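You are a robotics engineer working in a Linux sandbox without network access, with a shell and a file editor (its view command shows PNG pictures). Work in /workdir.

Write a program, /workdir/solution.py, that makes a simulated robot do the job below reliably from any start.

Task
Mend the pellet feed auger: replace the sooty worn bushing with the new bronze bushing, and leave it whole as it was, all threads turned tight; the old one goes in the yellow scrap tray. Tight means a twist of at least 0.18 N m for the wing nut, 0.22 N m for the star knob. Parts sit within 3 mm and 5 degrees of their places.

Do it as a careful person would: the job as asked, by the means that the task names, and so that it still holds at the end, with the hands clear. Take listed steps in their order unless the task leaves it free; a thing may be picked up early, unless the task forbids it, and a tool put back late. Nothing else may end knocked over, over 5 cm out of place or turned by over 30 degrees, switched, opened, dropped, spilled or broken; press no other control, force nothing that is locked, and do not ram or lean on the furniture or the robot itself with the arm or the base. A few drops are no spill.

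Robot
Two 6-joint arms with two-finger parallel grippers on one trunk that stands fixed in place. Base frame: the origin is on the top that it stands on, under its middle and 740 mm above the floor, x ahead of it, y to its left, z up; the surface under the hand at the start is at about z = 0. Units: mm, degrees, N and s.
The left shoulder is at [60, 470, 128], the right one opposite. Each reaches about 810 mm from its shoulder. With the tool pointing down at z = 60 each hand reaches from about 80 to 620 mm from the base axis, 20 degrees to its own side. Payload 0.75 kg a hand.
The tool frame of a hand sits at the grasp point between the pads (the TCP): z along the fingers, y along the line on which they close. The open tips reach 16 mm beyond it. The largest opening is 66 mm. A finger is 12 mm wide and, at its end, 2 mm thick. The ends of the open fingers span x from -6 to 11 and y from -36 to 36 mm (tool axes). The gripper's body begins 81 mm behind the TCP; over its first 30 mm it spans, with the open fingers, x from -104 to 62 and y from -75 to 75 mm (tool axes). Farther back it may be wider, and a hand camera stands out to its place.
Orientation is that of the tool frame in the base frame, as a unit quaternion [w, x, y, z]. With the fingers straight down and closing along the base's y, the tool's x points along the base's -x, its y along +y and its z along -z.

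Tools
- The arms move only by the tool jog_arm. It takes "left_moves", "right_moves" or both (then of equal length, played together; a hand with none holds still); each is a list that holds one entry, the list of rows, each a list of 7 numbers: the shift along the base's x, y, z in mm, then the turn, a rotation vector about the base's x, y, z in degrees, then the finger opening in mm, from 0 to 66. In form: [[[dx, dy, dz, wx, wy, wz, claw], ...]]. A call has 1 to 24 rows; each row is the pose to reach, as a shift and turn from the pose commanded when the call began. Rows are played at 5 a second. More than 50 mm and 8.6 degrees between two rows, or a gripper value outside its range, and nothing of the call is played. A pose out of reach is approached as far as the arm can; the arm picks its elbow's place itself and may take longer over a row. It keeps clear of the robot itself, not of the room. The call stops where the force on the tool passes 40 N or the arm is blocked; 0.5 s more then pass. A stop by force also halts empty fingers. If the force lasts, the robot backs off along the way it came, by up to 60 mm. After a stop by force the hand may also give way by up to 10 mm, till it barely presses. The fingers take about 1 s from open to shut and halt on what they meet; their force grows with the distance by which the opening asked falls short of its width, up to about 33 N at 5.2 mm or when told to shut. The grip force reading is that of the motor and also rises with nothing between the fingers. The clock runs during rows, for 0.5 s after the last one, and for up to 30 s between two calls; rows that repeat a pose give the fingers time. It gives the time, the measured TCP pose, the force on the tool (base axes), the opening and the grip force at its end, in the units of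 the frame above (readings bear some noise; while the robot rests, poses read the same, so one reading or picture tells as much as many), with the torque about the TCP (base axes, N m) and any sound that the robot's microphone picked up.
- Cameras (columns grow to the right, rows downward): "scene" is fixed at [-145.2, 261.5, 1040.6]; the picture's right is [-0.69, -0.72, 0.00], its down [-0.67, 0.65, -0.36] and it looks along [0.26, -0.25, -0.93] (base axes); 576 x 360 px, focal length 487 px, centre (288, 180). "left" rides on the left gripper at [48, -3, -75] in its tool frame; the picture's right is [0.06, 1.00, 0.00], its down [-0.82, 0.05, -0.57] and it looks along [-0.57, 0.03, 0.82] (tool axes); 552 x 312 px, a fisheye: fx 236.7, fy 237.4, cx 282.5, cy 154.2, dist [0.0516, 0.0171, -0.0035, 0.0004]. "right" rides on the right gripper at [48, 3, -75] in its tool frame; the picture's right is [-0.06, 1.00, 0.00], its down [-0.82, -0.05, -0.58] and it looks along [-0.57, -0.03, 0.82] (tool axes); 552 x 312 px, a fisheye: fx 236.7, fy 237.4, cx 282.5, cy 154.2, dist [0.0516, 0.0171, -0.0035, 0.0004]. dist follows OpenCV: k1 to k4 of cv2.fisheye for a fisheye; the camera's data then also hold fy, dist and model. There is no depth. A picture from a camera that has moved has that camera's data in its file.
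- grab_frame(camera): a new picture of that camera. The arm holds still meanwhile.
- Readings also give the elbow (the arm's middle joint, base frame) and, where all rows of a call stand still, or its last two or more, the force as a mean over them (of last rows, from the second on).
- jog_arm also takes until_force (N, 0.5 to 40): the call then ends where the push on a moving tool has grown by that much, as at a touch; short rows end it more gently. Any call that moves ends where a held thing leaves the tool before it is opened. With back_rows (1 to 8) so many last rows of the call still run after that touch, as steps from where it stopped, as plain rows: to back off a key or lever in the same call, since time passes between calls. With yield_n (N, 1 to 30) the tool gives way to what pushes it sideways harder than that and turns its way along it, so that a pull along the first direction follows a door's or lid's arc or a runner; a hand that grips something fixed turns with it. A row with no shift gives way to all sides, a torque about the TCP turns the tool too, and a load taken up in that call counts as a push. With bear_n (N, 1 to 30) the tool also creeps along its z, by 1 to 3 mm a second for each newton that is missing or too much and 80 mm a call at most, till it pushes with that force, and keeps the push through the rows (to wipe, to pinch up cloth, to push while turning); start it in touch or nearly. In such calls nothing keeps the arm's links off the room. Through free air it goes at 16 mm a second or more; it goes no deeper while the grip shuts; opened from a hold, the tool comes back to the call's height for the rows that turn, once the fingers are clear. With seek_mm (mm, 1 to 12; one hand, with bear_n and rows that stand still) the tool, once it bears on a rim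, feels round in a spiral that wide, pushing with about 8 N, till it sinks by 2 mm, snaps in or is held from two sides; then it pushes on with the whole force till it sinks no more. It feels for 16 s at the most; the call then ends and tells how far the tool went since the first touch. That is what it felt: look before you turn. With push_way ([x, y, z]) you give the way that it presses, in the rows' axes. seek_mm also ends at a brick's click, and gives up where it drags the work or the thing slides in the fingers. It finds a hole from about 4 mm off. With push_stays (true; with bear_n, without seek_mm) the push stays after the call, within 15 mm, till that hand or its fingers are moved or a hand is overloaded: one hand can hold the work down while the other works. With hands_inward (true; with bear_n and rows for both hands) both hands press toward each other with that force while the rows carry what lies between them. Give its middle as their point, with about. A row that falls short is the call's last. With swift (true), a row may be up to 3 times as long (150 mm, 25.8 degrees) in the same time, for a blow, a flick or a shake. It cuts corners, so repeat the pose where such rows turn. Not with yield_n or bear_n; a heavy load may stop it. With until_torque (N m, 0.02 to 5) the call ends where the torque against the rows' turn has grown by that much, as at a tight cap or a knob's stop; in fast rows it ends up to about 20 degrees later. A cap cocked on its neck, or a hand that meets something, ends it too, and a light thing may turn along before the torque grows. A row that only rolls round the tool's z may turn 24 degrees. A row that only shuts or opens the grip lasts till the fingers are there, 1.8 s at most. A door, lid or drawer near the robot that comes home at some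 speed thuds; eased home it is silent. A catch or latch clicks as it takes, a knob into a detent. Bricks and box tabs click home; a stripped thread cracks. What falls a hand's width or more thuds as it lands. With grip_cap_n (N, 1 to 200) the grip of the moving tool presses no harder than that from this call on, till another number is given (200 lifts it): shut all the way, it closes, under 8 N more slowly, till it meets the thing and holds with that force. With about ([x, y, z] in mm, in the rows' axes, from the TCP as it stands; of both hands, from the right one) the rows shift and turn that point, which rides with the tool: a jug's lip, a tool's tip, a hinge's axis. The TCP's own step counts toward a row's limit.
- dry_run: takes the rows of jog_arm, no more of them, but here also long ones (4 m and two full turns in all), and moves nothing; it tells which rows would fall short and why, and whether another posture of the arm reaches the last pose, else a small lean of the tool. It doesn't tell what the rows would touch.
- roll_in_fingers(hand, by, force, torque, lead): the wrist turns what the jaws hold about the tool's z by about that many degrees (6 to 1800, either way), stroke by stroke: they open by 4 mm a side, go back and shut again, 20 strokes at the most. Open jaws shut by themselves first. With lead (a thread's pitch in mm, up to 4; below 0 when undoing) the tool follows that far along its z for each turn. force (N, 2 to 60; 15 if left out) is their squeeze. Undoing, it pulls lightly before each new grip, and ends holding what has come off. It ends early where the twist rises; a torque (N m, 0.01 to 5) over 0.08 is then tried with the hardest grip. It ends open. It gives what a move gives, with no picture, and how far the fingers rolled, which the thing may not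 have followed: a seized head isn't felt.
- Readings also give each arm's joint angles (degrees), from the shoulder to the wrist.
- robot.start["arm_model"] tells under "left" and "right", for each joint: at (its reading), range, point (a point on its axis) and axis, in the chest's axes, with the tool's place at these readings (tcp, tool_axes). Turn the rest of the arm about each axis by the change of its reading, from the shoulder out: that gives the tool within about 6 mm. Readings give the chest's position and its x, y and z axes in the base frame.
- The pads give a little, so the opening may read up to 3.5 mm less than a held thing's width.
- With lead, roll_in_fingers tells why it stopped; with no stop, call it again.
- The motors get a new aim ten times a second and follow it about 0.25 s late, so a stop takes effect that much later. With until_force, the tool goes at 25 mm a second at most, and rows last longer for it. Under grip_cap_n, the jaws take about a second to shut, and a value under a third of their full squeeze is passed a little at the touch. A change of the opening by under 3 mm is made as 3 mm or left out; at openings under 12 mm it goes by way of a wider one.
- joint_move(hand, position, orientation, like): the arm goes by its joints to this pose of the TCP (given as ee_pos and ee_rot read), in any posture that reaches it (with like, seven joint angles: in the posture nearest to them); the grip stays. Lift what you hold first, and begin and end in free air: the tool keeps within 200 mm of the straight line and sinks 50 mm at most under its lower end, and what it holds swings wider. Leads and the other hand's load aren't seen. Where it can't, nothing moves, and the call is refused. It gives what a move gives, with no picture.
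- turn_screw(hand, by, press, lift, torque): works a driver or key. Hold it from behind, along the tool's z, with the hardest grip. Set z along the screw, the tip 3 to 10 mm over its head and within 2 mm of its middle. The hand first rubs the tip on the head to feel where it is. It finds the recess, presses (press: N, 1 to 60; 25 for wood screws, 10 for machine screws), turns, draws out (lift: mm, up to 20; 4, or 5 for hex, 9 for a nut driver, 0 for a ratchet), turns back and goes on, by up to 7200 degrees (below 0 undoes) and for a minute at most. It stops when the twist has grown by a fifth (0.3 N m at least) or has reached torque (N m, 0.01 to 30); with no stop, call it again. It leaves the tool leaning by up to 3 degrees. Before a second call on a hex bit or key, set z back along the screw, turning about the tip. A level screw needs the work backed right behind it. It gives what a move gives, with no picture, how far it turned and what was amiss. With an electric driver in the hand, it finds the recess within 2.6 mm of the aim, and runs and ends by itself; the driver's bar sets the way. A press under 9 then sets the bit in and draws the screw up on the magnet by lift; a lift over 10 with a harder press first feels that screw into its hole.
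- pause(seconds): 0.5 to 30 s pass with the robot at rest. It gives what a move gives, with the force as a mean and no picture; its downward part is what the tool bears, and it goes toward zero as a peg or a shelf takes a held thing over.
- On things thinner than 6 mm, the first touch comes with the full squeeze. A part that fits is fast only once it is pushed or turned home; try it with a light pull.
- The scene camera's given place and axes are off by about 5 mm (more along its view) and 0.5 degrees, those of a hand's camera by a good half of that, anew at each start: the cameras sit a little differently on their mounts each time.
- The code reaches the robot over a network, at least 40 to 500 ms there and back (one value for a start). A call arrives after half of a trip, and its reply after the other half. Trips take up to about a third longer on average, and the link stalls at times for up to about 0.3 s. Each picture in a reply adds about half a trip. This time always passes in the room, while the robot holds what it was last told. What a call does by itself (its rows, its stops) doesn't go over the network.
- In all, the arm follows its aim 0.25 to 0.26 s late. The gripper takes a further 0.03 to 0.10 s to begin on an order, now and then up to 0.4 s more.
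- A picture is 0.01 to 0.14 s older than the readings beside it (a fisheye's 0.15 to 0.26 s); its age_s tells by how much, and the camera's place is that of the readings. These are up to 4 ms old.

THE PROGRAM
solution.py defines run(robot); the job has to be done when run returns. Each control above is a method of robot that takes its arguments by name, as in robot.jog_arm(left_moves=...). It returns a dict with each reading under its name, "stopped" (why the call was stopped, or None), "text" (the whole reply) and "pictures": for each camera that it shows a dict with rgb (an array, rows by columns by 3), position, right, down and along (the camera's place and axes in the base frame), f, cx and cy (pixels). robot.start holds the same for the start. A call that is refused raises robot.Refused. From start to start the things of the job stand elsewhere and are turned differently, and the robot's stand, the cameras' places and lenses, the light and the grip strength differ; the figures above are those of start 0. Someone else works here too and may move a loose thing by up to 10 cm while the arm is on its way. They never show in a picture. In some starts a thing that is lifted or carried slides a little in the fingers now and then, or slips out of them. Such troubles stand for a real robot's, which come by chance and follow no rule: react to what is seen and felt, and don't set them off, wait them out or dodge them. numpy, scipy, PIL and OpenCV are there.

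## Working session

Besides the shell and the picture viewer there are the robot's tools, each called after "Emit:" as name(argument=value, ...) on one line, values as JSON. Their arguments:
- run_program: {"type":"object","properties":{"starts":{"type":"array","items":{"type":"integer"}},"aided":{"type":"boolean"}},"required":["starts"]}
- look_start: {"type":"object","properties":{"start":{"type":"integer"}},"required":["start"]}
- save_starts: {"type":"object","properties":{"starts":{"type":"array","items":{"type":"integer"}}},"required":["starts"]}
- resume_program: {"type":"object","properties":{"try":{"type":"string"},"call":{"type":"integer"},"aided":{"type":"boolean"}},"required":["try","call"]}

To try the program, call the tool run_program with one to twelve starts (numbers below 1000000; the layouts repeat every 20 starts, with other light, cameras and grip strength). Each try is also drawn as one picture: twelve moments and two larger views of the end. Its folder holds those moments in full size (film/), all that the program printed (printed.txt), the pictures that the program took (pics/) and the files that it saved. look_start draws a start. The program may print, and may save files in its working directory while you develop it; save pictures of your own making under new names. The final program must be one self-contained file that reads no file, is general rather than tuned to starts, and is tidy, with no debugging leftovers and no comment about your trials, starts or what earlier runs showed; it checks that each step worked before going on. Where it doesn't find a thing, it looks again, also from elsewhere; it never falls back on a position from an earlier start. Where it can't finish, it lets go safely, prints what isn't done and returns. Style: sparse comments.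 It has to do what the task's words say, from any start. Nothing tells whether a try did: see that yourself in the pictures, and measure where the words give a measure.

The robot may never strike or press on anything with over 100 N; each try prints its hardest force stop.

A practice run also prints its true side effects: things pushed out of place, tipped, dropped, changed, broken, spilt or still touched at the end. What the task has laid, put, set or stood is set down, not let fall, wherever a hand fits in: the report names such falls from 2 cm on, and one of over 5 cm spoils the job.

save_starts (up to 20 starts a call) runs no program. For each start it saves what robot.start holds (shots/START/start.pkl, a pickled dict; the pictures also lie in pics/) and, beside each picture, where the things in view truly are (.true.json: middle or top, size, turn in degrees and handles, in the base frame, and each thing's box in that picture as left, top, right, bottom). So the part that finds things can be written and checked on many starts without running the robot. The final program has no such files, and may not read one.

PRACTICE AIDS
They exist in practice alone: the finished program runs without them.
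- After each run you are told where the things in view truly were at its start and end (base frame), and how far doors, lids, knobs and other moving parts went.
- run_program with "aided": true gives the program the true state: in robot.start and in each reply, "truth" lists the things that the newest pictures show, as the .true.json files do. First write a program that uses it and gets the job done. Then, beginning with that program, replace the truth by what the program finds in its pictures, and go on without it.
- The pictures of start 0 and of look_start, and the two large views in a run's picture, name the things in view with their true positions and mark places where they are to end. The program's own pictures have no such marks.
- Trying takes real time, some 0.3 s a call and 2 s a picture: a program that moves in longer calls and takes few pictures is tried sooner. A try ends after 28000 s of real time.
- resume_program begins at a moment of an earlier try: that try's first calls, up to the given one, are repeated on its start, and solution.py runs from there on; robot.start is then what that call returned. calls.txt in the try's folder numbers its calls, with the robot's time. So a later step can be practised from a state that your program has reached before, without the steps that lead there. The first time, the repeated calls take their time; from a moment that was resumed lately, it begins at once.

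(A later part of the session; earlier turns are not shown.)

View /tmp/m0.png

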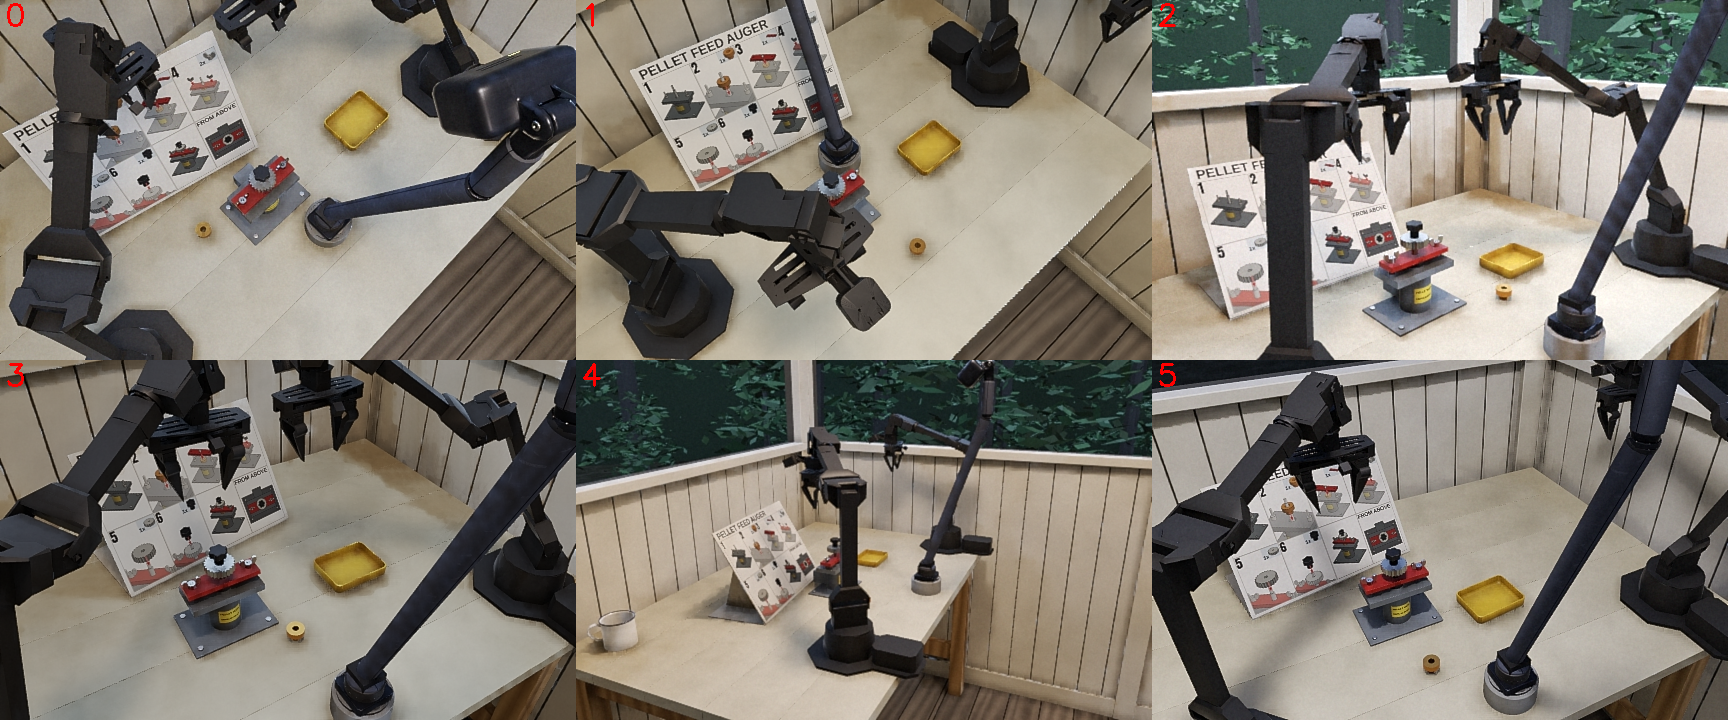

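View /tmp/m1.png

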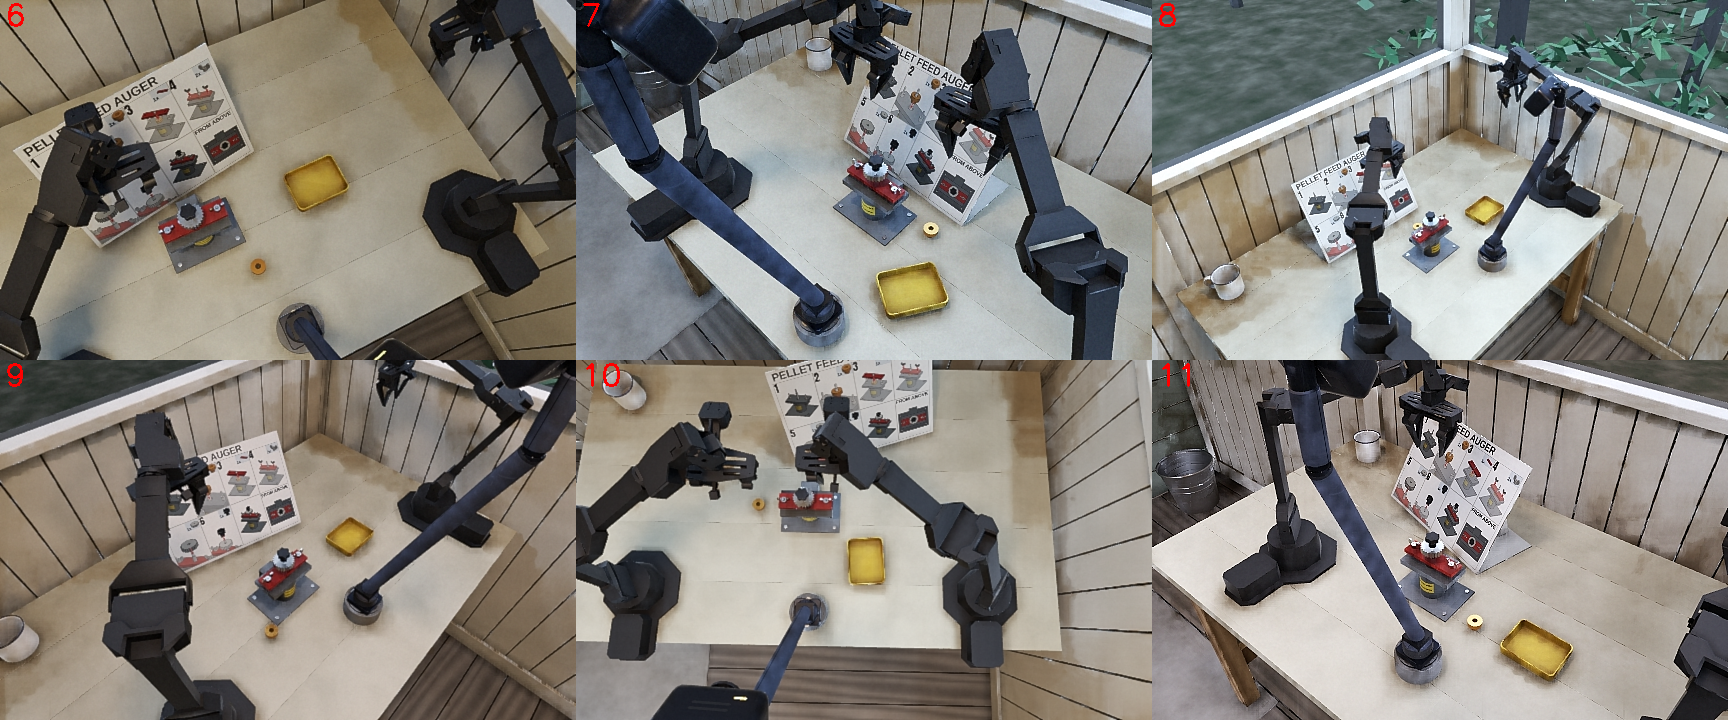

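View /tmp/m2.png

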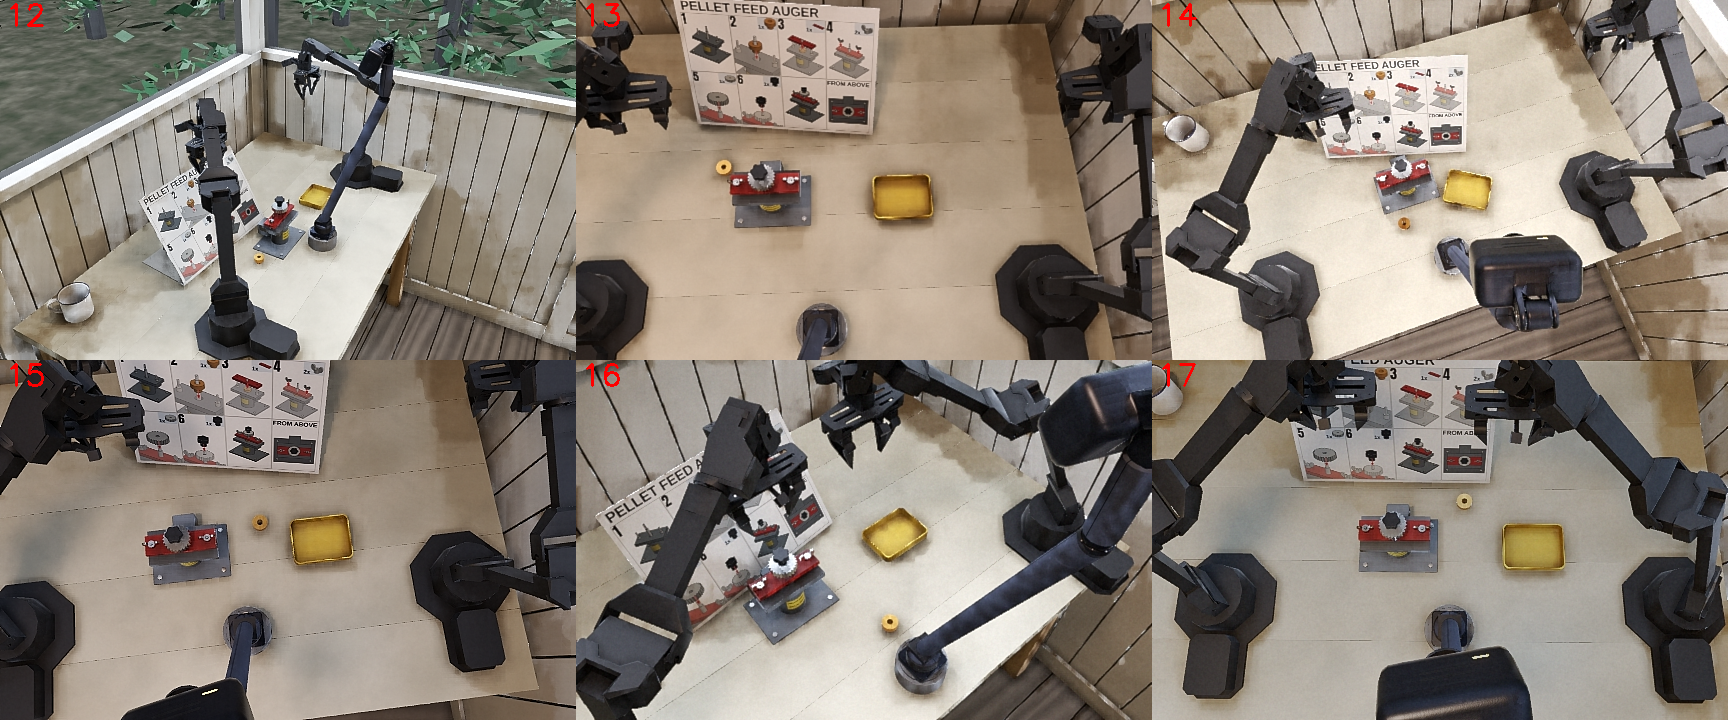

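View /tmp/m3.png

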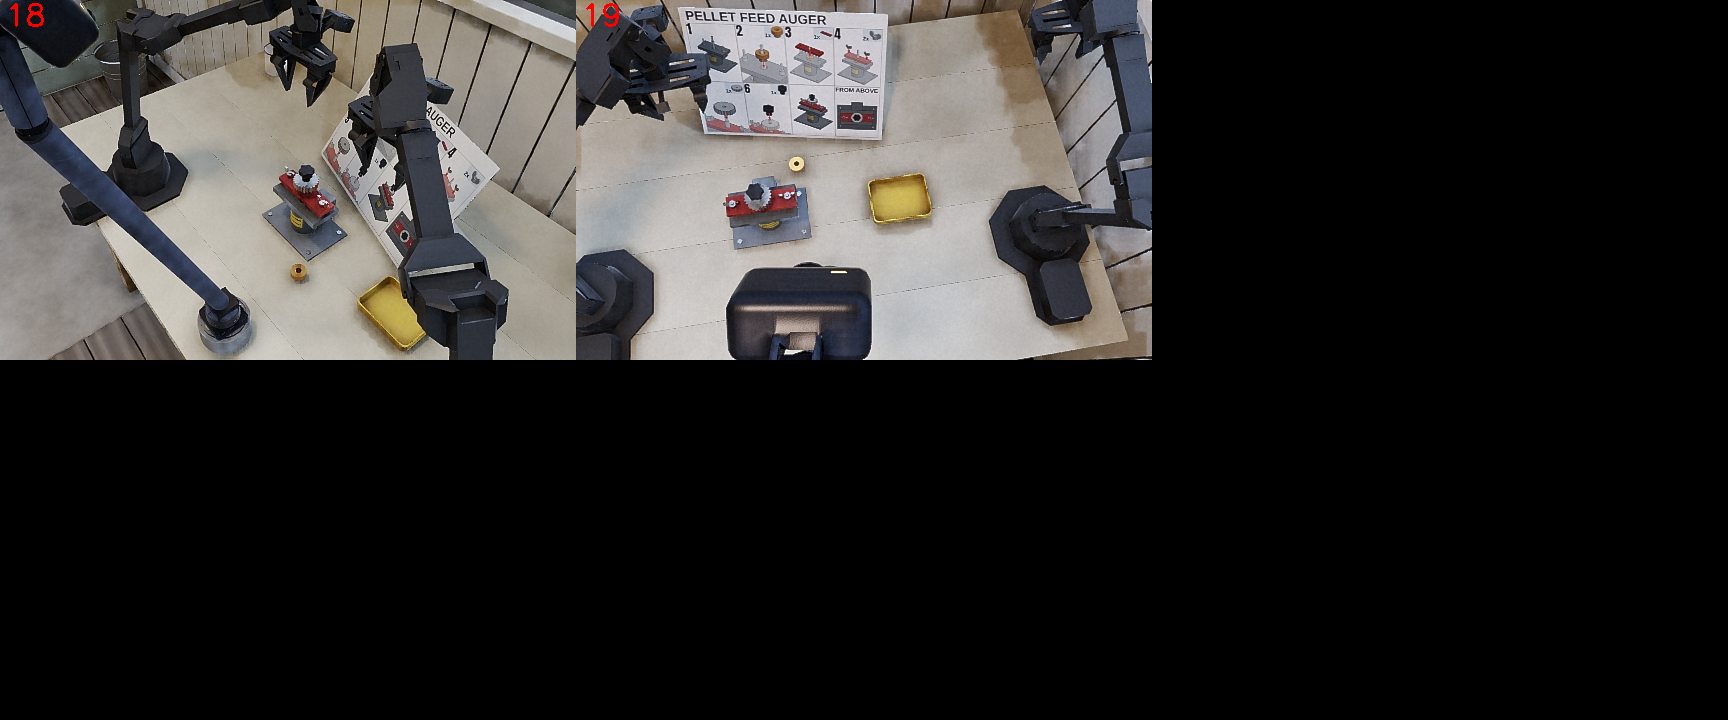

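```bash
cd /workdir; cat > solution.py <<'E'
import numpy as np, time, pickle
from scipy.spatial.transform import Rotation as Rot

def q2R(q): return Rot.from_quat([q[1],q[2],q[3],q[0]]).as_matrix()
DOWN=np.diag([-1.,1,-1])
def Rz(a): return Rot.from_euler('z',a,degrees=True).as_matrix()
def Ry(a): return Rot.from_euler('y',a,degrees=True).as_matrix()

def run(robot):
    s=robot.start
    print([k for k in s], [m for m in dir(robot) if not m.startswith('_')])
    T={t['name']:t for t in s['truth']} if isinstance(s['truth'],list) else s['truth']
    print(T)
    h='left'
    cp=np.array(s[h+'_ee_pos']); cR=q2R(s[h+'_ee_rot'])
    log=[]
    def go(p,R,op=66):
        nonlocal cp,cR
        d=np.array(p)-cp; w=Rot.from_matrix(R@cR.T).as_rotvec(degrees=True)
        n=int(max(1,np.ceil(np.linalg.norm(d)/30),np.ceil(np.linalg.norm(w)/8)))
        rows=[[*(d*(i+1)/n),*(w*(i+1)/n),op] for i in range(n)]
        t=time.time()
        r=robot.jog_arm(**{h+'_moves':[[[float(x) for x in r_] for r_ in rows]]})
        cp=np.array(p,float);cR=R
        print('cmd',p,'got',r[h+'_ee_pos'],Rot.from_matrix(q2R(r[h+'_ee_rot'])@R.T).as_rotvec(degrees=True).round(2),r['stopped'],list(r.get('pictures',{})),round(time.time()-t,2), r['clock'])
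        return r
    def pic(c=h):
        r=robot.grab_frame(camera=c)
        log.append(r)
        return r
    c=np.array(T['star knob']['centre'])
    r=go([c[0],c[1],300],DOWN); print(r['text'])
    r=pic(); print(r['text']); print(list(r))
    go([c[0],c[1],240],DOWN); pic()
    go([c[0],c[1],200],DOWN); pic()
    go([c[0],c[1],215],Rz(-45)@DOWN); pic()
    go([c[0],c[1],215],Rz(-90)@DOWN); pic()
    go([c[0],c[1],215],DOWN)
    go([c[0]-70,c[1],215],DOWN)
    go([c[0]-70,c[1],150],DOWN); pic()
    go([c[0]-70,c[1],100],Ry(-20)@DOWN); pic()
    go([c[0]-70,c[1],250],DOWN)
    b=np.array(T['new bronze bushing']['centre'])
    go([b[0],b[1],250],DOWN)
    go([b[0],b[1],100],DOWN); pic()
    go([b[0]-30,b[1],45],DOWN); pic()
    go([b[0],b[1],280],DOWN)
    L=np.array(T['leaflet']['centre'])
    for dy in (-110,0,110):
        go([L[0]-130,L[1]+dy,280],Ry(-25)@DOWN); 
        go([L[0]-130,L[1]+dy,200],Ry(-25)@DOWN); pic()
        go([L[0]-130,L[1]+dy,280],Ry(-25)@DOWN); 
    pickle.dump(log,open('log.pkl','wb'))
E
```

```text
(no output)
```

Emit:
run_program(starts=[13], aided=true)

```text
start 13: the program ran to its end; ended at 46 s after 35 calls; force stops 0; side effects: none; picture: runs/003_start13/film.png
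truly, at the start (base frame, mm): new bronze bushing middle [364.0, 222.0, 12.0], turned 61.0 degrees; retainer plate middle [285.0, 110.0, 111.0], turned -90.0 degrees; drive gear middle [285.0, 110.0, 143.0], turned -90.0 degrees; wing nut middle [285.0, 165.0, 126.0], turned -90.0 degrees; wing nut middle [285.0, 55.0, 126.0], turned -90.0 degrees; star knob middle [285.0, 110.0, 164.0], turned -90.0 degrees; yellow scrap tray inside top [280.0, -180.0, 4.0], turned -90.0 degrees; leaflet middle [562.0, 78.0, 133.0], turned -96.0 degrees; yellow scrap tray middle [280.0, -180.0, 13.0], turned -90.0 degrees
truly, at the end (base frame, mm): new bronze bushing middle [364.0, 222.0, 12.0], turned 61.0 degrees; retainer plate middle [285.0, 110.0, 111.0], turned -90.0 degrees; drive gear middle [285.0, 110.0, 143.0], turned -90.0 degrees; wing nut middle [285.0, 165.0, 126.0], turned -90.0 degrees; wing nut middle [285.0, 55.0, 126.0], turned -90.0 degrees; star knob middle [285.0, 110.0, 164.0], turned -90.0 degrees; yellow scrap tray inside top [280.0, -180.0, 4.0], turned -90.0 degrees; leaflet middle [562.0, 78.0, 133.0], turned -96.0 degrees; yellow scrap tray middle [280.0, -180.0, 13.0], turned -90.0 degrees
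ed', 'text', 'taken', 'truth', 'pictures']
cmd [np.float64(285.0), np.float64(110.0), 240] got [285.5, 108.9, 230.7] [ 1.15  0.57 -0.11] None [] 0.42 3.8
cmd [np.float64(285.0), np.float64(110.0), 200] got [285.9, 109.0, 193.7] [ 1.15  0.46 -0.11] None [] 0.43 5.5
cmd [np.float64(285.0), np.float64(110.0), 215] got [283.8, 110.1, 203.6] [1.16 1.01 0.08] None [] 0.74 8.1
cmd [np.float64(285.0), np.float64(110.0), 215] got [282.9, 110.9, 206.3] [1.13 1.62 0.32] None [] 0.67 10.5
cmd [np.float64(285.0), np.float64(110.0), 215] got [286.0, 110.0, 206.1] [ 0.8   0.46 -0.11] None [] 1.1 14.2
cmd [np.float64(215.0), np.float64(110.0), 215] got [214.4, 108.7, 208.0] [ 0.92  0.34 -0.11] None [] 0.48 15.7
cmd [np.float64(215.0), np.float64(110.0), 150] got [213.5, 111.1, 152.1] [-0.34 -0.23  0.  ] None [] 0.59 17.1
cmd [np.float64(215.0), np.float64(110.0), 100] got [212.4, 111.1, 102.0] [-0.23  0.66 -0.04] None [] 0.47 19.0
cmd [np.float64(215.0), np.float64(110.0), 250] got [214.4, 111.0, 250.5] [ 0.23 -0.11  0.  ] None [] 0.61 21.3
cmd [np.float64(364.0), np.float64(222.0), 250] got [363.2, 222.5, 249.0] [0.   0.46 0.11] None [] 0.87 23.6
cmd [np.float64(364.0), np.float64(222.0), 100] got [361.9, 223.3, 102.7] [-0.23  0.23 -0.11] None [] 0.7 25.4
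cmd [np.float64(334.0), np.float64(222.0), 45] got [340.5, 225.3, 56.5] [-1.15 -0.8   1.6 ] None [] 0.54 27.3
cmd [np.float64(364.0), np.float64(222.0), 280] got [358.5, 221.6, 278.7] [-0.11  0.46  0.  ] None [] 1.04 30.3
cmd [np.float64(432.0), np.float64(-32.0), 280] got [404.4, 66.6, 278.1] [-0.26 10.18 -0.41] None [] 0.94 32.6
cmd [np.float64(432.0), np.float64(-32.0), 200] got [404.1, 68.0, 188.5] [ 1.13 11.1  -0.34] None [] 0.77 34.1
cmd [np.float64(432.0), np.float64(-32.0), 280] got [403.2, 65.7, 279.2] [-0.34 10.18 -0.07] None [] 0.64 36.4
cmd [np.float64(432.0), np.float64(78.0), 280] got [405.3, 172.9, 272.9] [ 4.700e-01  1.086e+01 -1.000e-02] None [] 0.87 38.1
cmd [np.float64(432.0), np.float64(78.0), 200] got [403.8, 173.1, 195.8] [ 0.21 10.99 -0.42] None [] 0.62 39.6
cmd [np.float64(432.0), np.float64(78.0), 280] got [402.3, 175.9, 279.7] [-0.29 10.18 -0.3 ] None [] 0.46 41.4
cmd [np.float64(432.0), np.float64(188.0), 280] got [404.8, 285.5, 276.9] [ 0.02 10.86 -0.11] None [] 0.44 43.0
cmd [np.float64(432.0), np.float64(188.0), 200] got [403.4, 284.9, 202.0] [-0.4  10.64 -0.32] None [] 0.44 44.4
cmd [np.float64(432.0), np.float64(188.0), 280] got [402.0, 286.8, 275.4] [ 0.05 10.86 -0.22] None [] 0.51 46.3
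```

```bash
cd /workdir/runs/003_start13; ls -R . | head -80; head -c 5000 printed.txt; cat calls.txt | head -20
```

```text
.:
calls.txt
film
film.png
log.pkl
pics
printed.txt
solution.py

./film:
00_0s.png
01_5s.png
02_11s.png
03_11s.png
04_16s.png
05_21s.png
06_27s.png
07_33s.png
08_38s.png
09_38s.png
10_44s.png
11_46s.png

./pics:
000_left.json
000_left.png
000_right.json
000_right.png
000_scene.json
000_scene.png
002_left.json
002_left.png
004_left.json
004_left.png
007_left.json
007_left.png
009_left.json
009_left.png
012_left.json
012_left.png
017_left.json
017_left.png
019_left.json
019_left.png
024_left.json
024_left.png
027_left.json
027_left.png
032_left.json
032_left.png
037_left.json
037_left.png
042_left.json
042_left.png
['stopped', 'text', 'clock', 'left_ee_pos', 'left_ee_rot', 'left_force', 'left_torque', 'left_opening', 'left_grip_force', 'left_joint angles', 'left_elbow', 'right_ee_pos', 'right_ee_rot', 'right_force', 'right_torque', 'right_opening', 'right_grip_force', 'right_joint angles', 'right_elbow', 'chest position', 'chest axes', 'truth', 'pictures', 'arm_model'] ['Refused', 'start']
{'new bronze bushing': {'name': 'new bronze bushing', 'centre': [364.0, 222.0, 12.0], 'size': [34.0, 34.0, 24.0], 'yaw': 61.0, 'tilt': 0, 'foot_top_z': [0.0, 24.0]}, 'retainer plate': {'name': 'retainer plate', 'centre': [285.0, 110.0, 111.0], 'size': [140.0, 40.0, 10.0], 'yaw': -90.0, 'tilt': 0, 'foot_top_z': [106.0, 116.0]}, 'drive gear': {'name': 'drive gear', 'centre': [285.0, 110.0, 143.0], 'size': [54.0, 54.0, 14.0], 'yaw': -90.0, 'tilt': 0, 'foot_top_z': [136.0, 150.0]}, 'wing nut': {'name': 'wing nut', 'centre': [285.0, 55.0, 126.0], 'size': [34.0, 14.0, 19.0], 'yaw': -90.0, 'tilt': 0, 'foot_top_z': [116.0, 135.0]}, 'star knob': {'name': 'star knob', 'centre':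 [285.0, 110.0, 164.0], 'size': [34.0, 31.0, 29.0], 'yaw': -90.0, 'tilt': 0, 'foot_top_z': [150.0, 179.0]}, 'yellow scrap tray inside': {'name': 'yellow scrap tray inside', 'top': [280.0, -180.0, 4.0], 'size': [120.0, 90.0], 'yaw': -90.0}, 'leaflet': {'name': 'leaflet', 'centre': [562.0, 78.0, 133.0], 'size': [420.0, 193.0, 265.0], 'yaw': -96.0, 'tilt': 0, 'foot_top_z': [0.0, 265.0]}, 'yellow scrap tray': {'name': 'yellow scrap tray', 'centre': [280.0, -180.0, 13.0], 'size': [130.0, 100.0, 25.0], 'yaw': -90.0, 'tilt': 0, 'foot_top_z': [0.0, 25.0]}}
cmd [np.float64(285.0), np.float64(110.0), 300] got [282.7, 111.9, 297.7] [ 0.34 -0.11 -0.11] None [] 0.74 2.1
clock: 2.1
left_ee_pos: [282.7, 111.9, 297.7]
left_ee_rot: [0.001, 0.001, 1.0, 0.003]
left_force: [-0.3, 1.9, 0.5]
left_torque: [0.18, 0.19, -0.02]
left_opening: 65.9
left_grip_force: 0.1
left_joint angles: [58.2, 15.8, 0.0, 55.4, -0.2, 109.1, 58.0]
left_elbow: [133.1, 352.0, 401.0]
right_ee_pos: [301.0, -469.8, 325.0]
right_ee_rot: [-0.006, 0.0, 1.0, -0.001]
right_force: [-2.5, 0.7, -2.7]
right_torque: [-0.03, -0.18, 0.02]
right_opening: 65.9
right_grip_force: 0.0
right_joint angles: [0.1, -19.0, 0.0, 90.8, -0.1, 109.0, 0.1]
right_elbow: [17.8, -470.0, 430.9]
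left joints allow a turn about the tool's z of: [230.0, -110.0]
chest position: [-0.1, 0.0, 128.0]
chest axes: [[1.0, 0.0, 0.0], [0.0, 1.0, 0.0], [0.0, 0.0, 1.0]]
taken
['stopped', 'text', 'taken', 'truth', 'pictures']
cmd [np.float64(285.0), np.float64(110.0), 240] got [285.5, 108.9, 230.7] [ 1.15  0.57 -0.11] None [] 0.42 3.8
cmd [np.float64(285.0), np.float64(110.0), 200] got [285.9, 109.0, 193.7] [ 1.15  0.46 -0.11] None [] 0.43 5.5
cmd [np.float64(285.0), np.float64(110.0), 215] got [283.8, 110.1, 203.6] [1.16 1.01 0.08] None [] 0.74 8.1
cmd [np.float64(285.0), np.float64(110.0), 215] got [282.9, 110.9, 206.3] [1.13 1.62 0.32] None [] 0.67 10.5
cmd [np.float64(285.0), np.float64(110.0), 215] got [286.0, 110.0, 206.1] [ 0.8   0.46 -0.11] None [] 1.1 14.2
cmd [np.float64(215.0), np.float64(110.0), 215] got [214.4, 108.7, 208.0] [ 0.92  0.34 -0.11] None [] 0.48 15.7
cmd [np.float64(215.0), np.float64(110.0), 150] got [213.5, 111.1, 152.1] [-0.34 -0.23  0.  ] None [] 0.59 17.1
cmd [np.float64(215.0), np.float64(110.0), 100] got [212.4, 111.1, 102.0] [-0.23  0.66 -0.04] None [] 0.47 19.0
cmd [np.float64(215.0), np.float64(110.0), 250] got [214.4, 111.0, 250.5] [ 0.23 -0.11  0.  ] None [] 0.61 21.3
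cmd [np.float64(364.0), np.float64(222.0), 250] got [363.2, 222.5, 249.0] [0.   0.46 0.11] None [] 0.87 23.6
cmd [np.float64(364.0), np.float64(222.0), 100] got [361.9, 223.3, 102.7] [-0.23  0.23 -0.11] None [] 0.7 25.4
cmd [np.float64(334.0), np.float64(222.0), 45] got [340.5, 225.3, 56.5] [-1.15 -0.8   1.6 ] None [] 0.54 27.3
cmd [np.float64(364.0), np.float64(222.0), 280] got [358.5, 221.6, 278.7] [-0.11  0.46  0.  ] None [] 1.04 30.3
cmd [np.float64(432.0), np.float64(-32.0), 280] got [404.4, 66.6, 278.1] [-0.26 10.18 -0.41] None [] 0.94 32.6
cmd [np.float64(432.0), np.float64(-32.0), 200] got [404.1, 68.0, 188.5] [ 1.13 11.1  -0.34] None [] 0.77 34.1
cmd [np.float64(432.0), np.float64(-32.0), 280] got [403.2, 65.7, 279.2] [-0.34 10.18 -0.07] None [] 0.64 36.4
cmd [np.float64(432.0), np.float64(78.0), 280] got [405.3, 172.9, 272.9] [ 4.700e-01  1.086e+01 -1.000e-02] None [] 0.87 38.1
cmd [np.float64(432.0), np.float64(78.0), 200] got [403.8, 173.1, 195.8] [ 0.21 10.99 -0.42] None [] 0.62 39.6
cmd [np.float64(432.0), np.float64(78.0), 280] got [402.3, 175.9, 279.7] [-0.29 10.18 -0.3 ] None [] 0.46 41.4
cmd [np.float64(432.0), np.float64(188.0), 280] got [404.8, 285.5, 276.9] [ 0.02 10.86 -0.11] None [] 0.44 43.0
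cmd [np.float64(432.0), np.float64(188.0), 200] got [403.4, 284.9, 202.0] [-0.4  10.64 -0.32] None [] 0.44 44.4
cmd [np.float64(432.0), np.float64(188.0), 280] got [402.0, 286.8, 275.4] [ 0.05 10.86 -0.22] None [] 0.51 46.3
1 2.1 s jog_arm
2 2.4 s grab_frame
3 3.8 s jog_arm
4 4.1 s grab_frame
5 5.5 s jog_arm
6 5.8 s grab_frame
7 8.1 s jog_arm
8 8.4 s grab_frame
9 10.5 s jog_arm
10 10.8 s grab_frame
11 14.2 s jog_arm
12 15.7 s jog_arm
13 17.1 s jog_arm
14 17.5 s grab_frame
15 19.0 s jog_arm
16 19.3 s grab_frame
17 21.3 s jog_arm
18 23.6 s jog_arm
19 25.4 s jog_arm
20 25.7 s grab_frame
```

View /workdir/runs/003_start13/film.png

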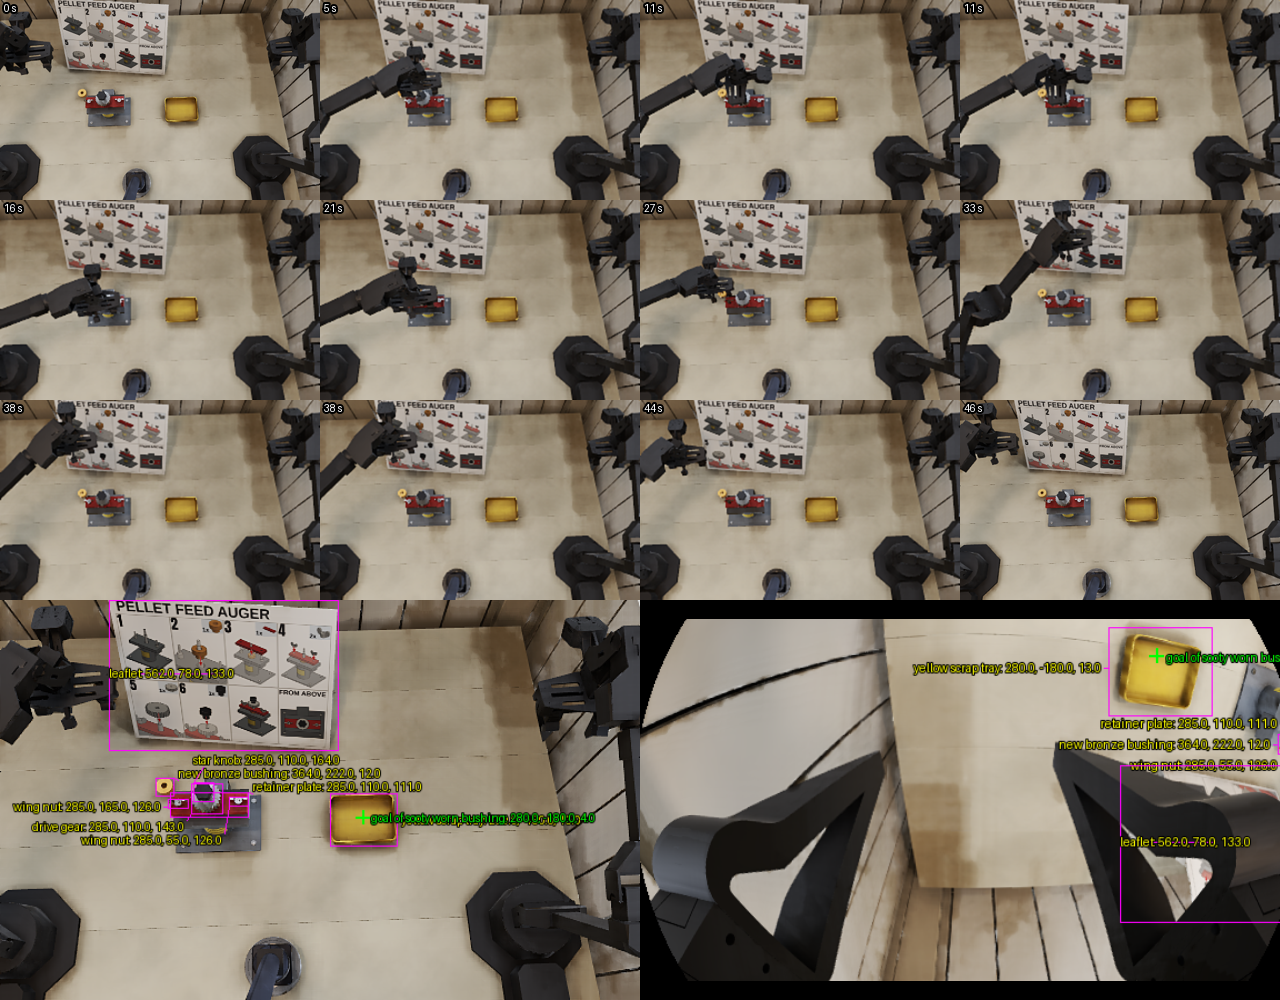

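```bash
cd /workdir; cat > mont.py <<'E'
import sys, cv2, numpy as np, os
def mont(files,out,cols=2,scale=1.5):
    ims=[]
    for f in files:
        im=cv2.imread(f) if isinstance(f,str) else f
        im=cv2.resize(im,None,fx=scale,fy=scale,interpolation=cv2.INTER_CUBIC)
        if isinstance(f,str): cv2.putText(im,os.path.basename(f),(5,im.shape[0]-8),0,0.5,(0,255,0),1)
        ims.append(im)
    H=max(i.shape[0] for i in ims);W=max(i.shape[1] for i in ims)
    ims=[cv2.copyMakeBorder(i,0,H-i.shape[0],0,W-i.shape[1],0) for i in ims]
    while len(ims)%cols: ims.append(np.zeros_like(ims[0]))
    cv2.imwrite(out,np.vstack([np.hstack(ims[i:i+cols]) for i in range(0,len(ims),cols)]))
if __name__=='__main__':
    mont(sys.argv[4:],sys.argv[1],int(sys.argv[2]),float(sys.argv[3]))
E
P=runs/003_start13/pics; python3 mont.py /tmp/a.png 2 1.6 $P/002_left.png $P/004_left.png $P/007_left.png $P/009_left.png $P/012_left.png $P/017_left.png;  python3 mont.py /tmp/b.png 2 1.6 $P/019_left.png $P/024_left.png $P/027_left.png $P/032_left.png $P/037_left.png $P/042_left.png
```

```text
(no output)
```

View /tmp/a.png

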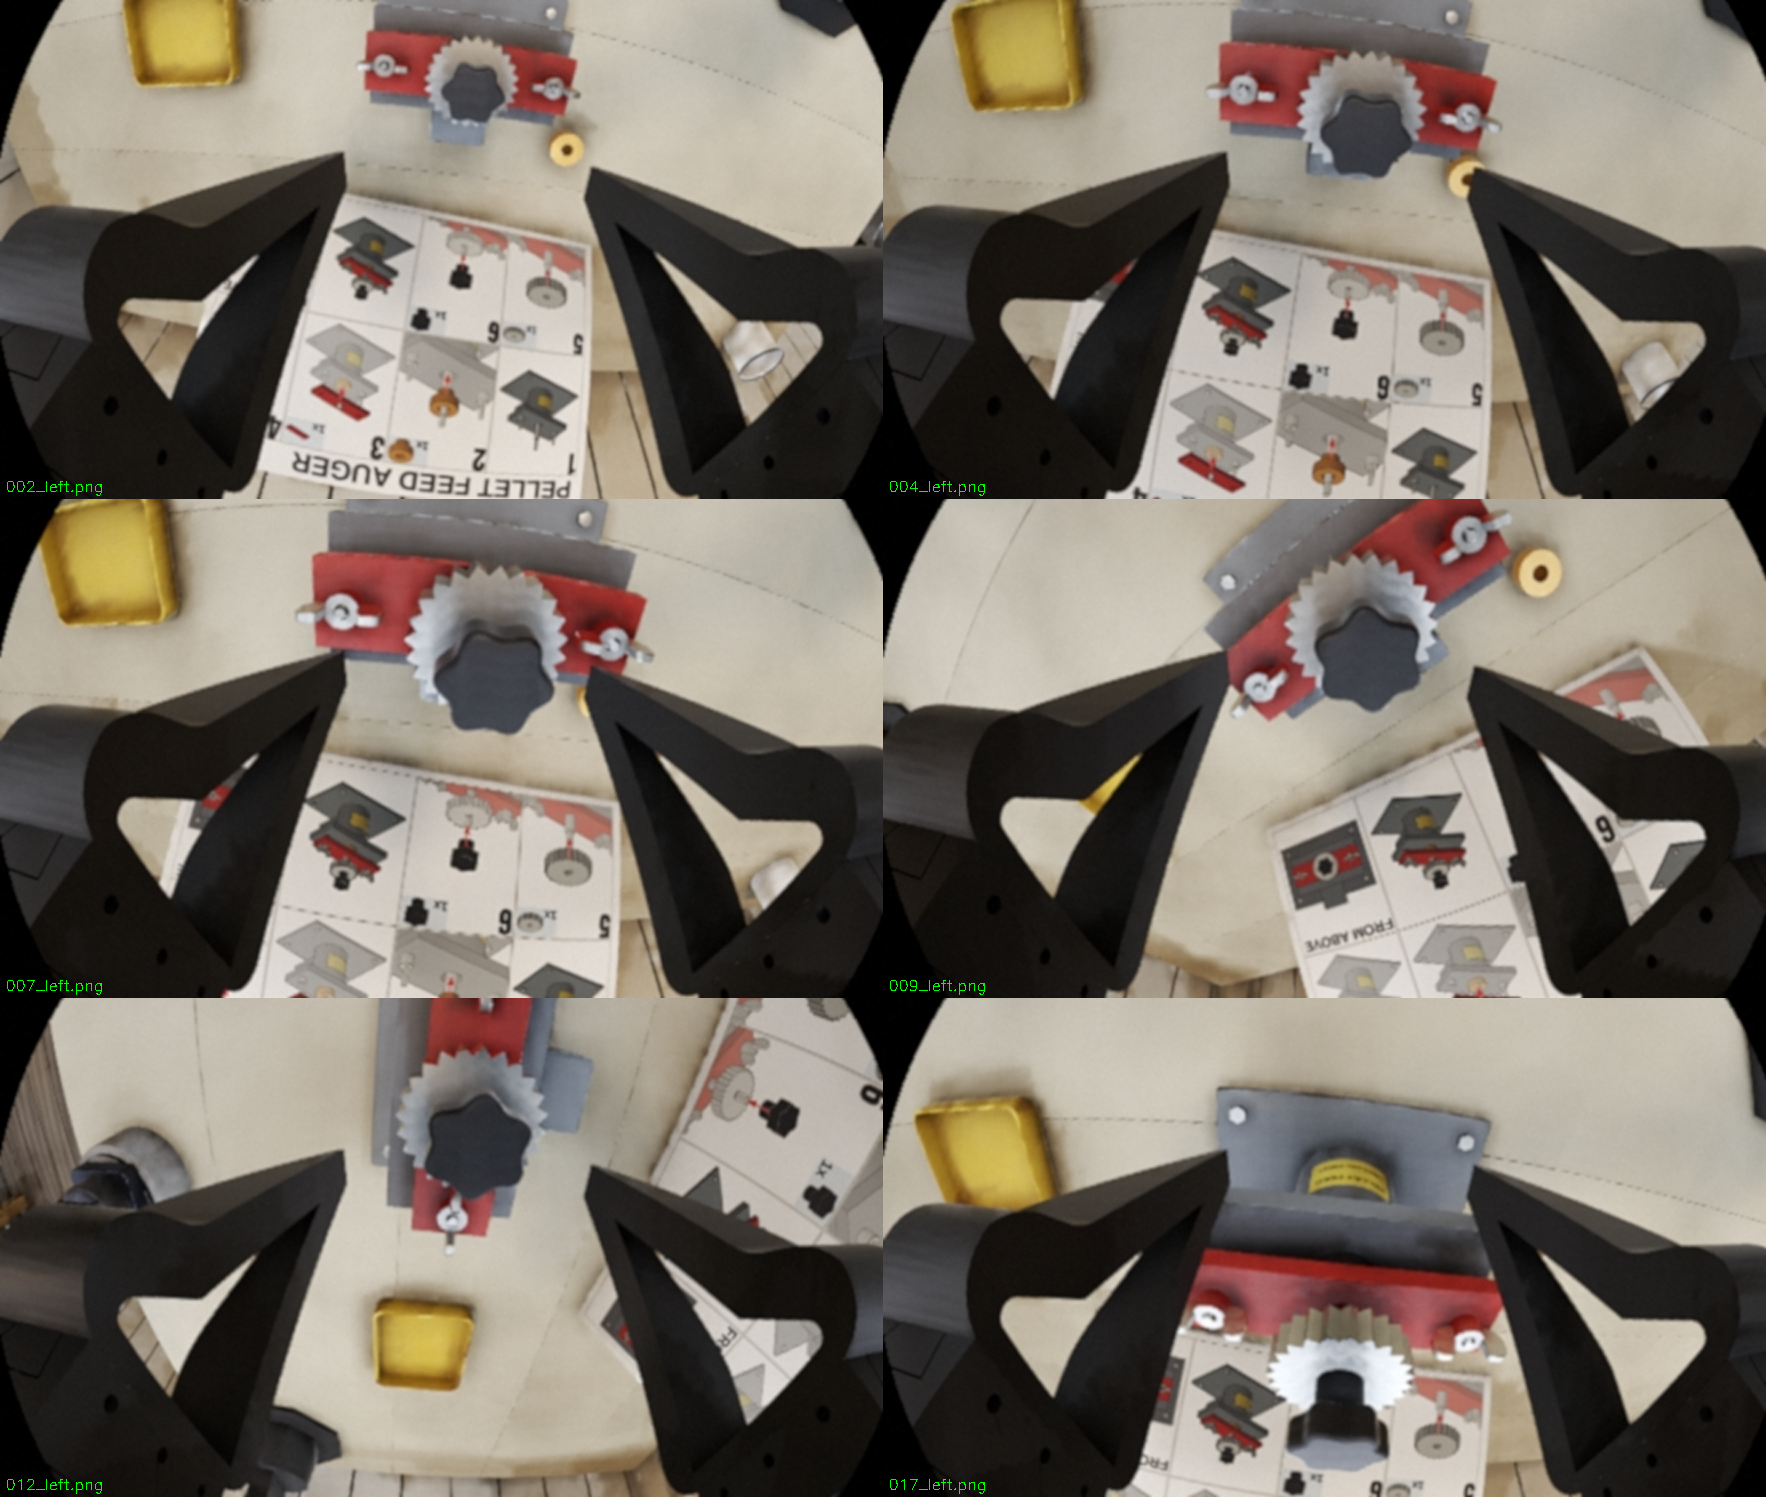

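View /tmp/b.png

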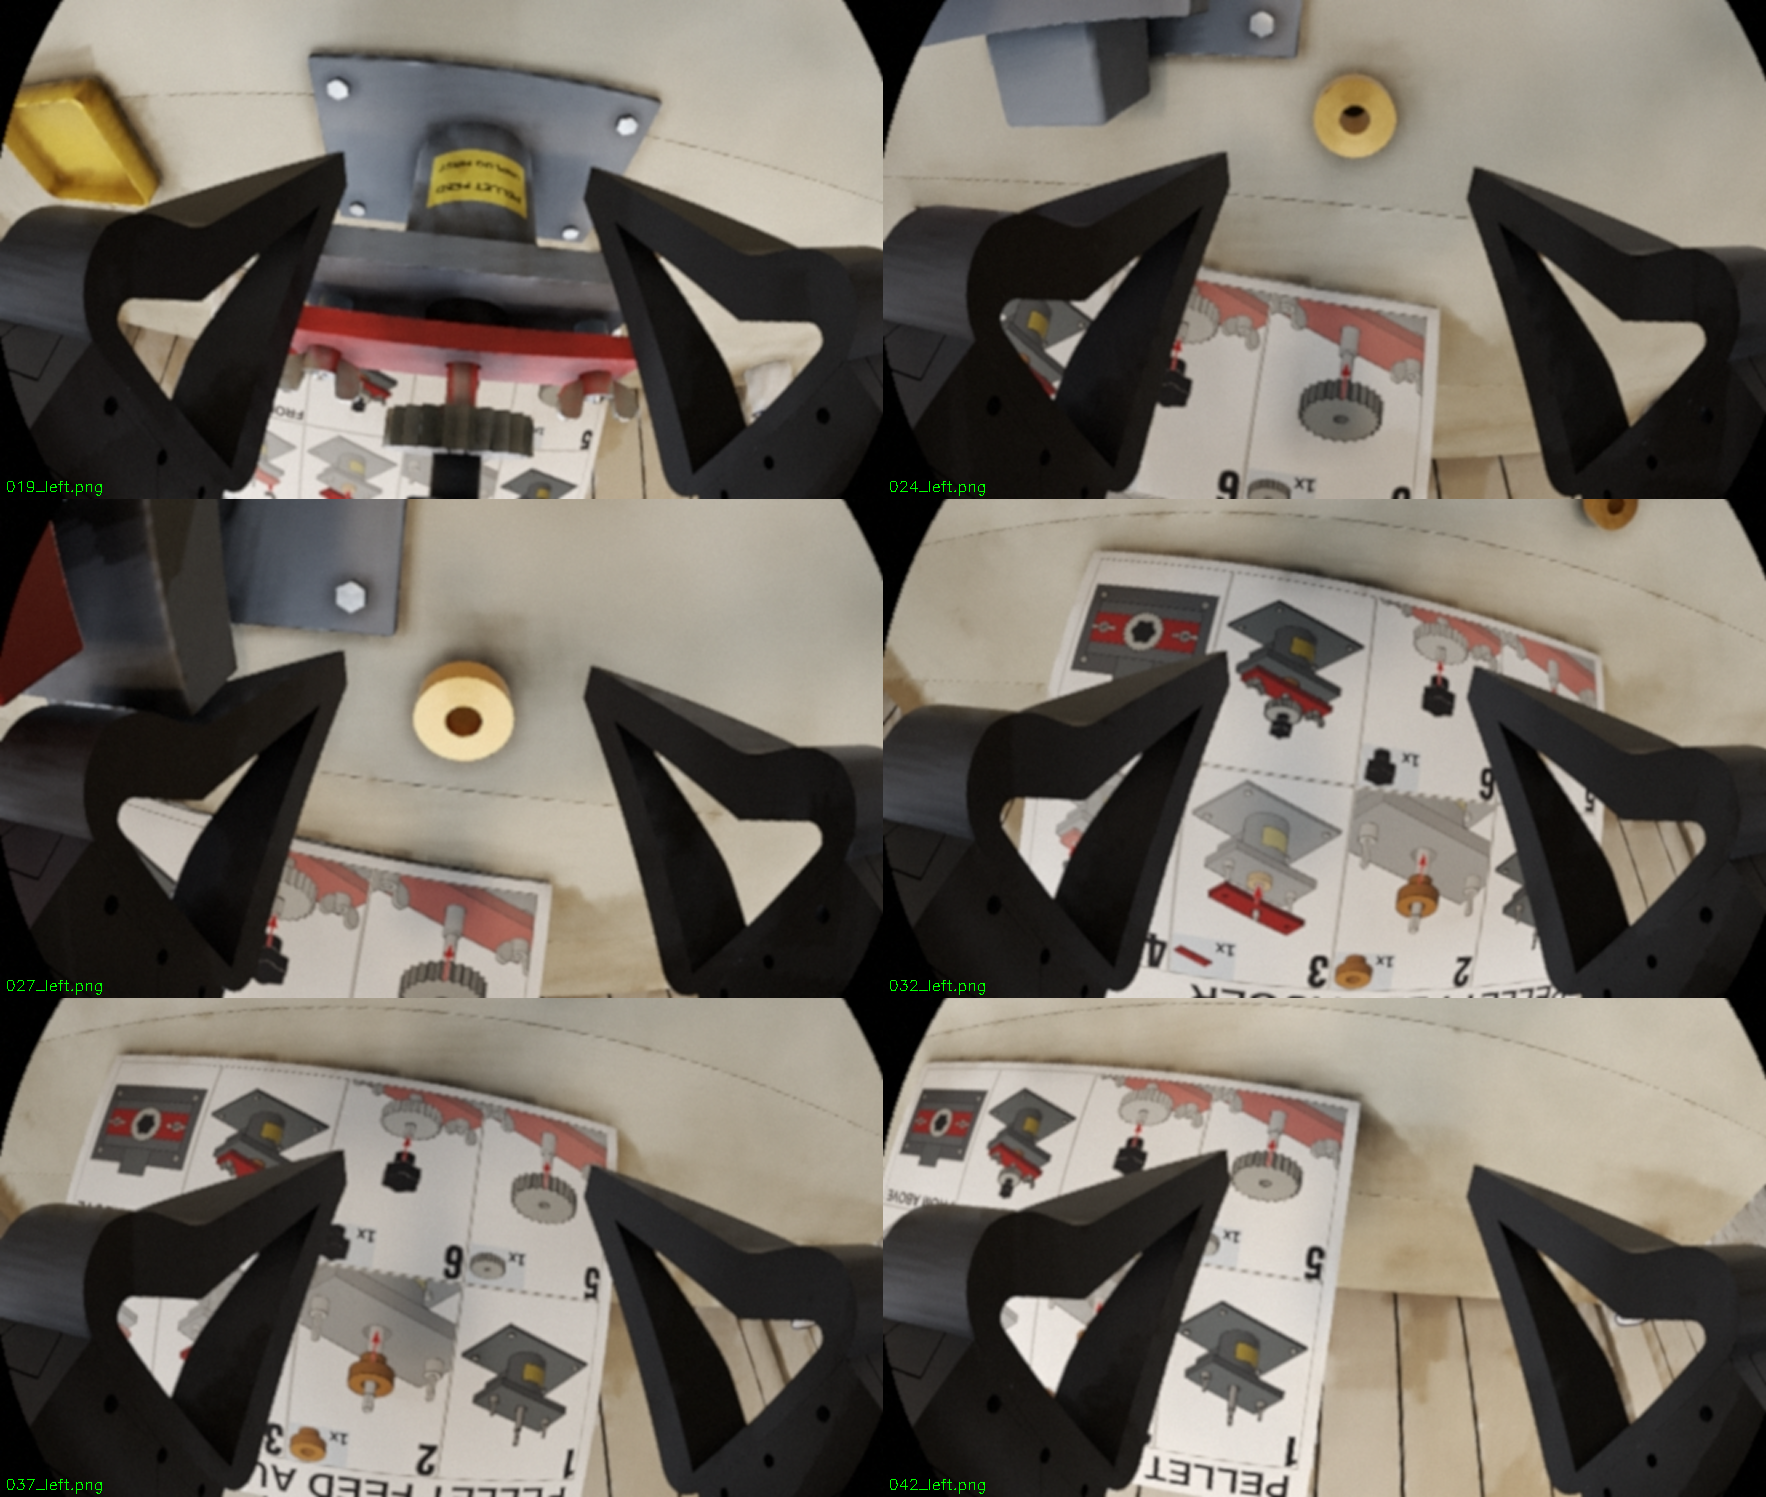

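```bash
cd /workdir; python3 -c "
import cv2,numpy as np
from mont import mont
P='runs/003_start13/pics/'
def c(n,x0,y0,x1,y1,flip=True):
    im=cv2.imread(P+n)[y0:y1,x0:x1]
    return im[::-1,::-1].copy() if flip else im
mont([c('037_left.png',200,130,380,300),c('027_left.png',160,210,340,312),c('019_left.png',180,142,400,312),c('032_left.png',170,142,390,312)],'/tmp/a.png',2,4)
"
```

```text
(no output)
```

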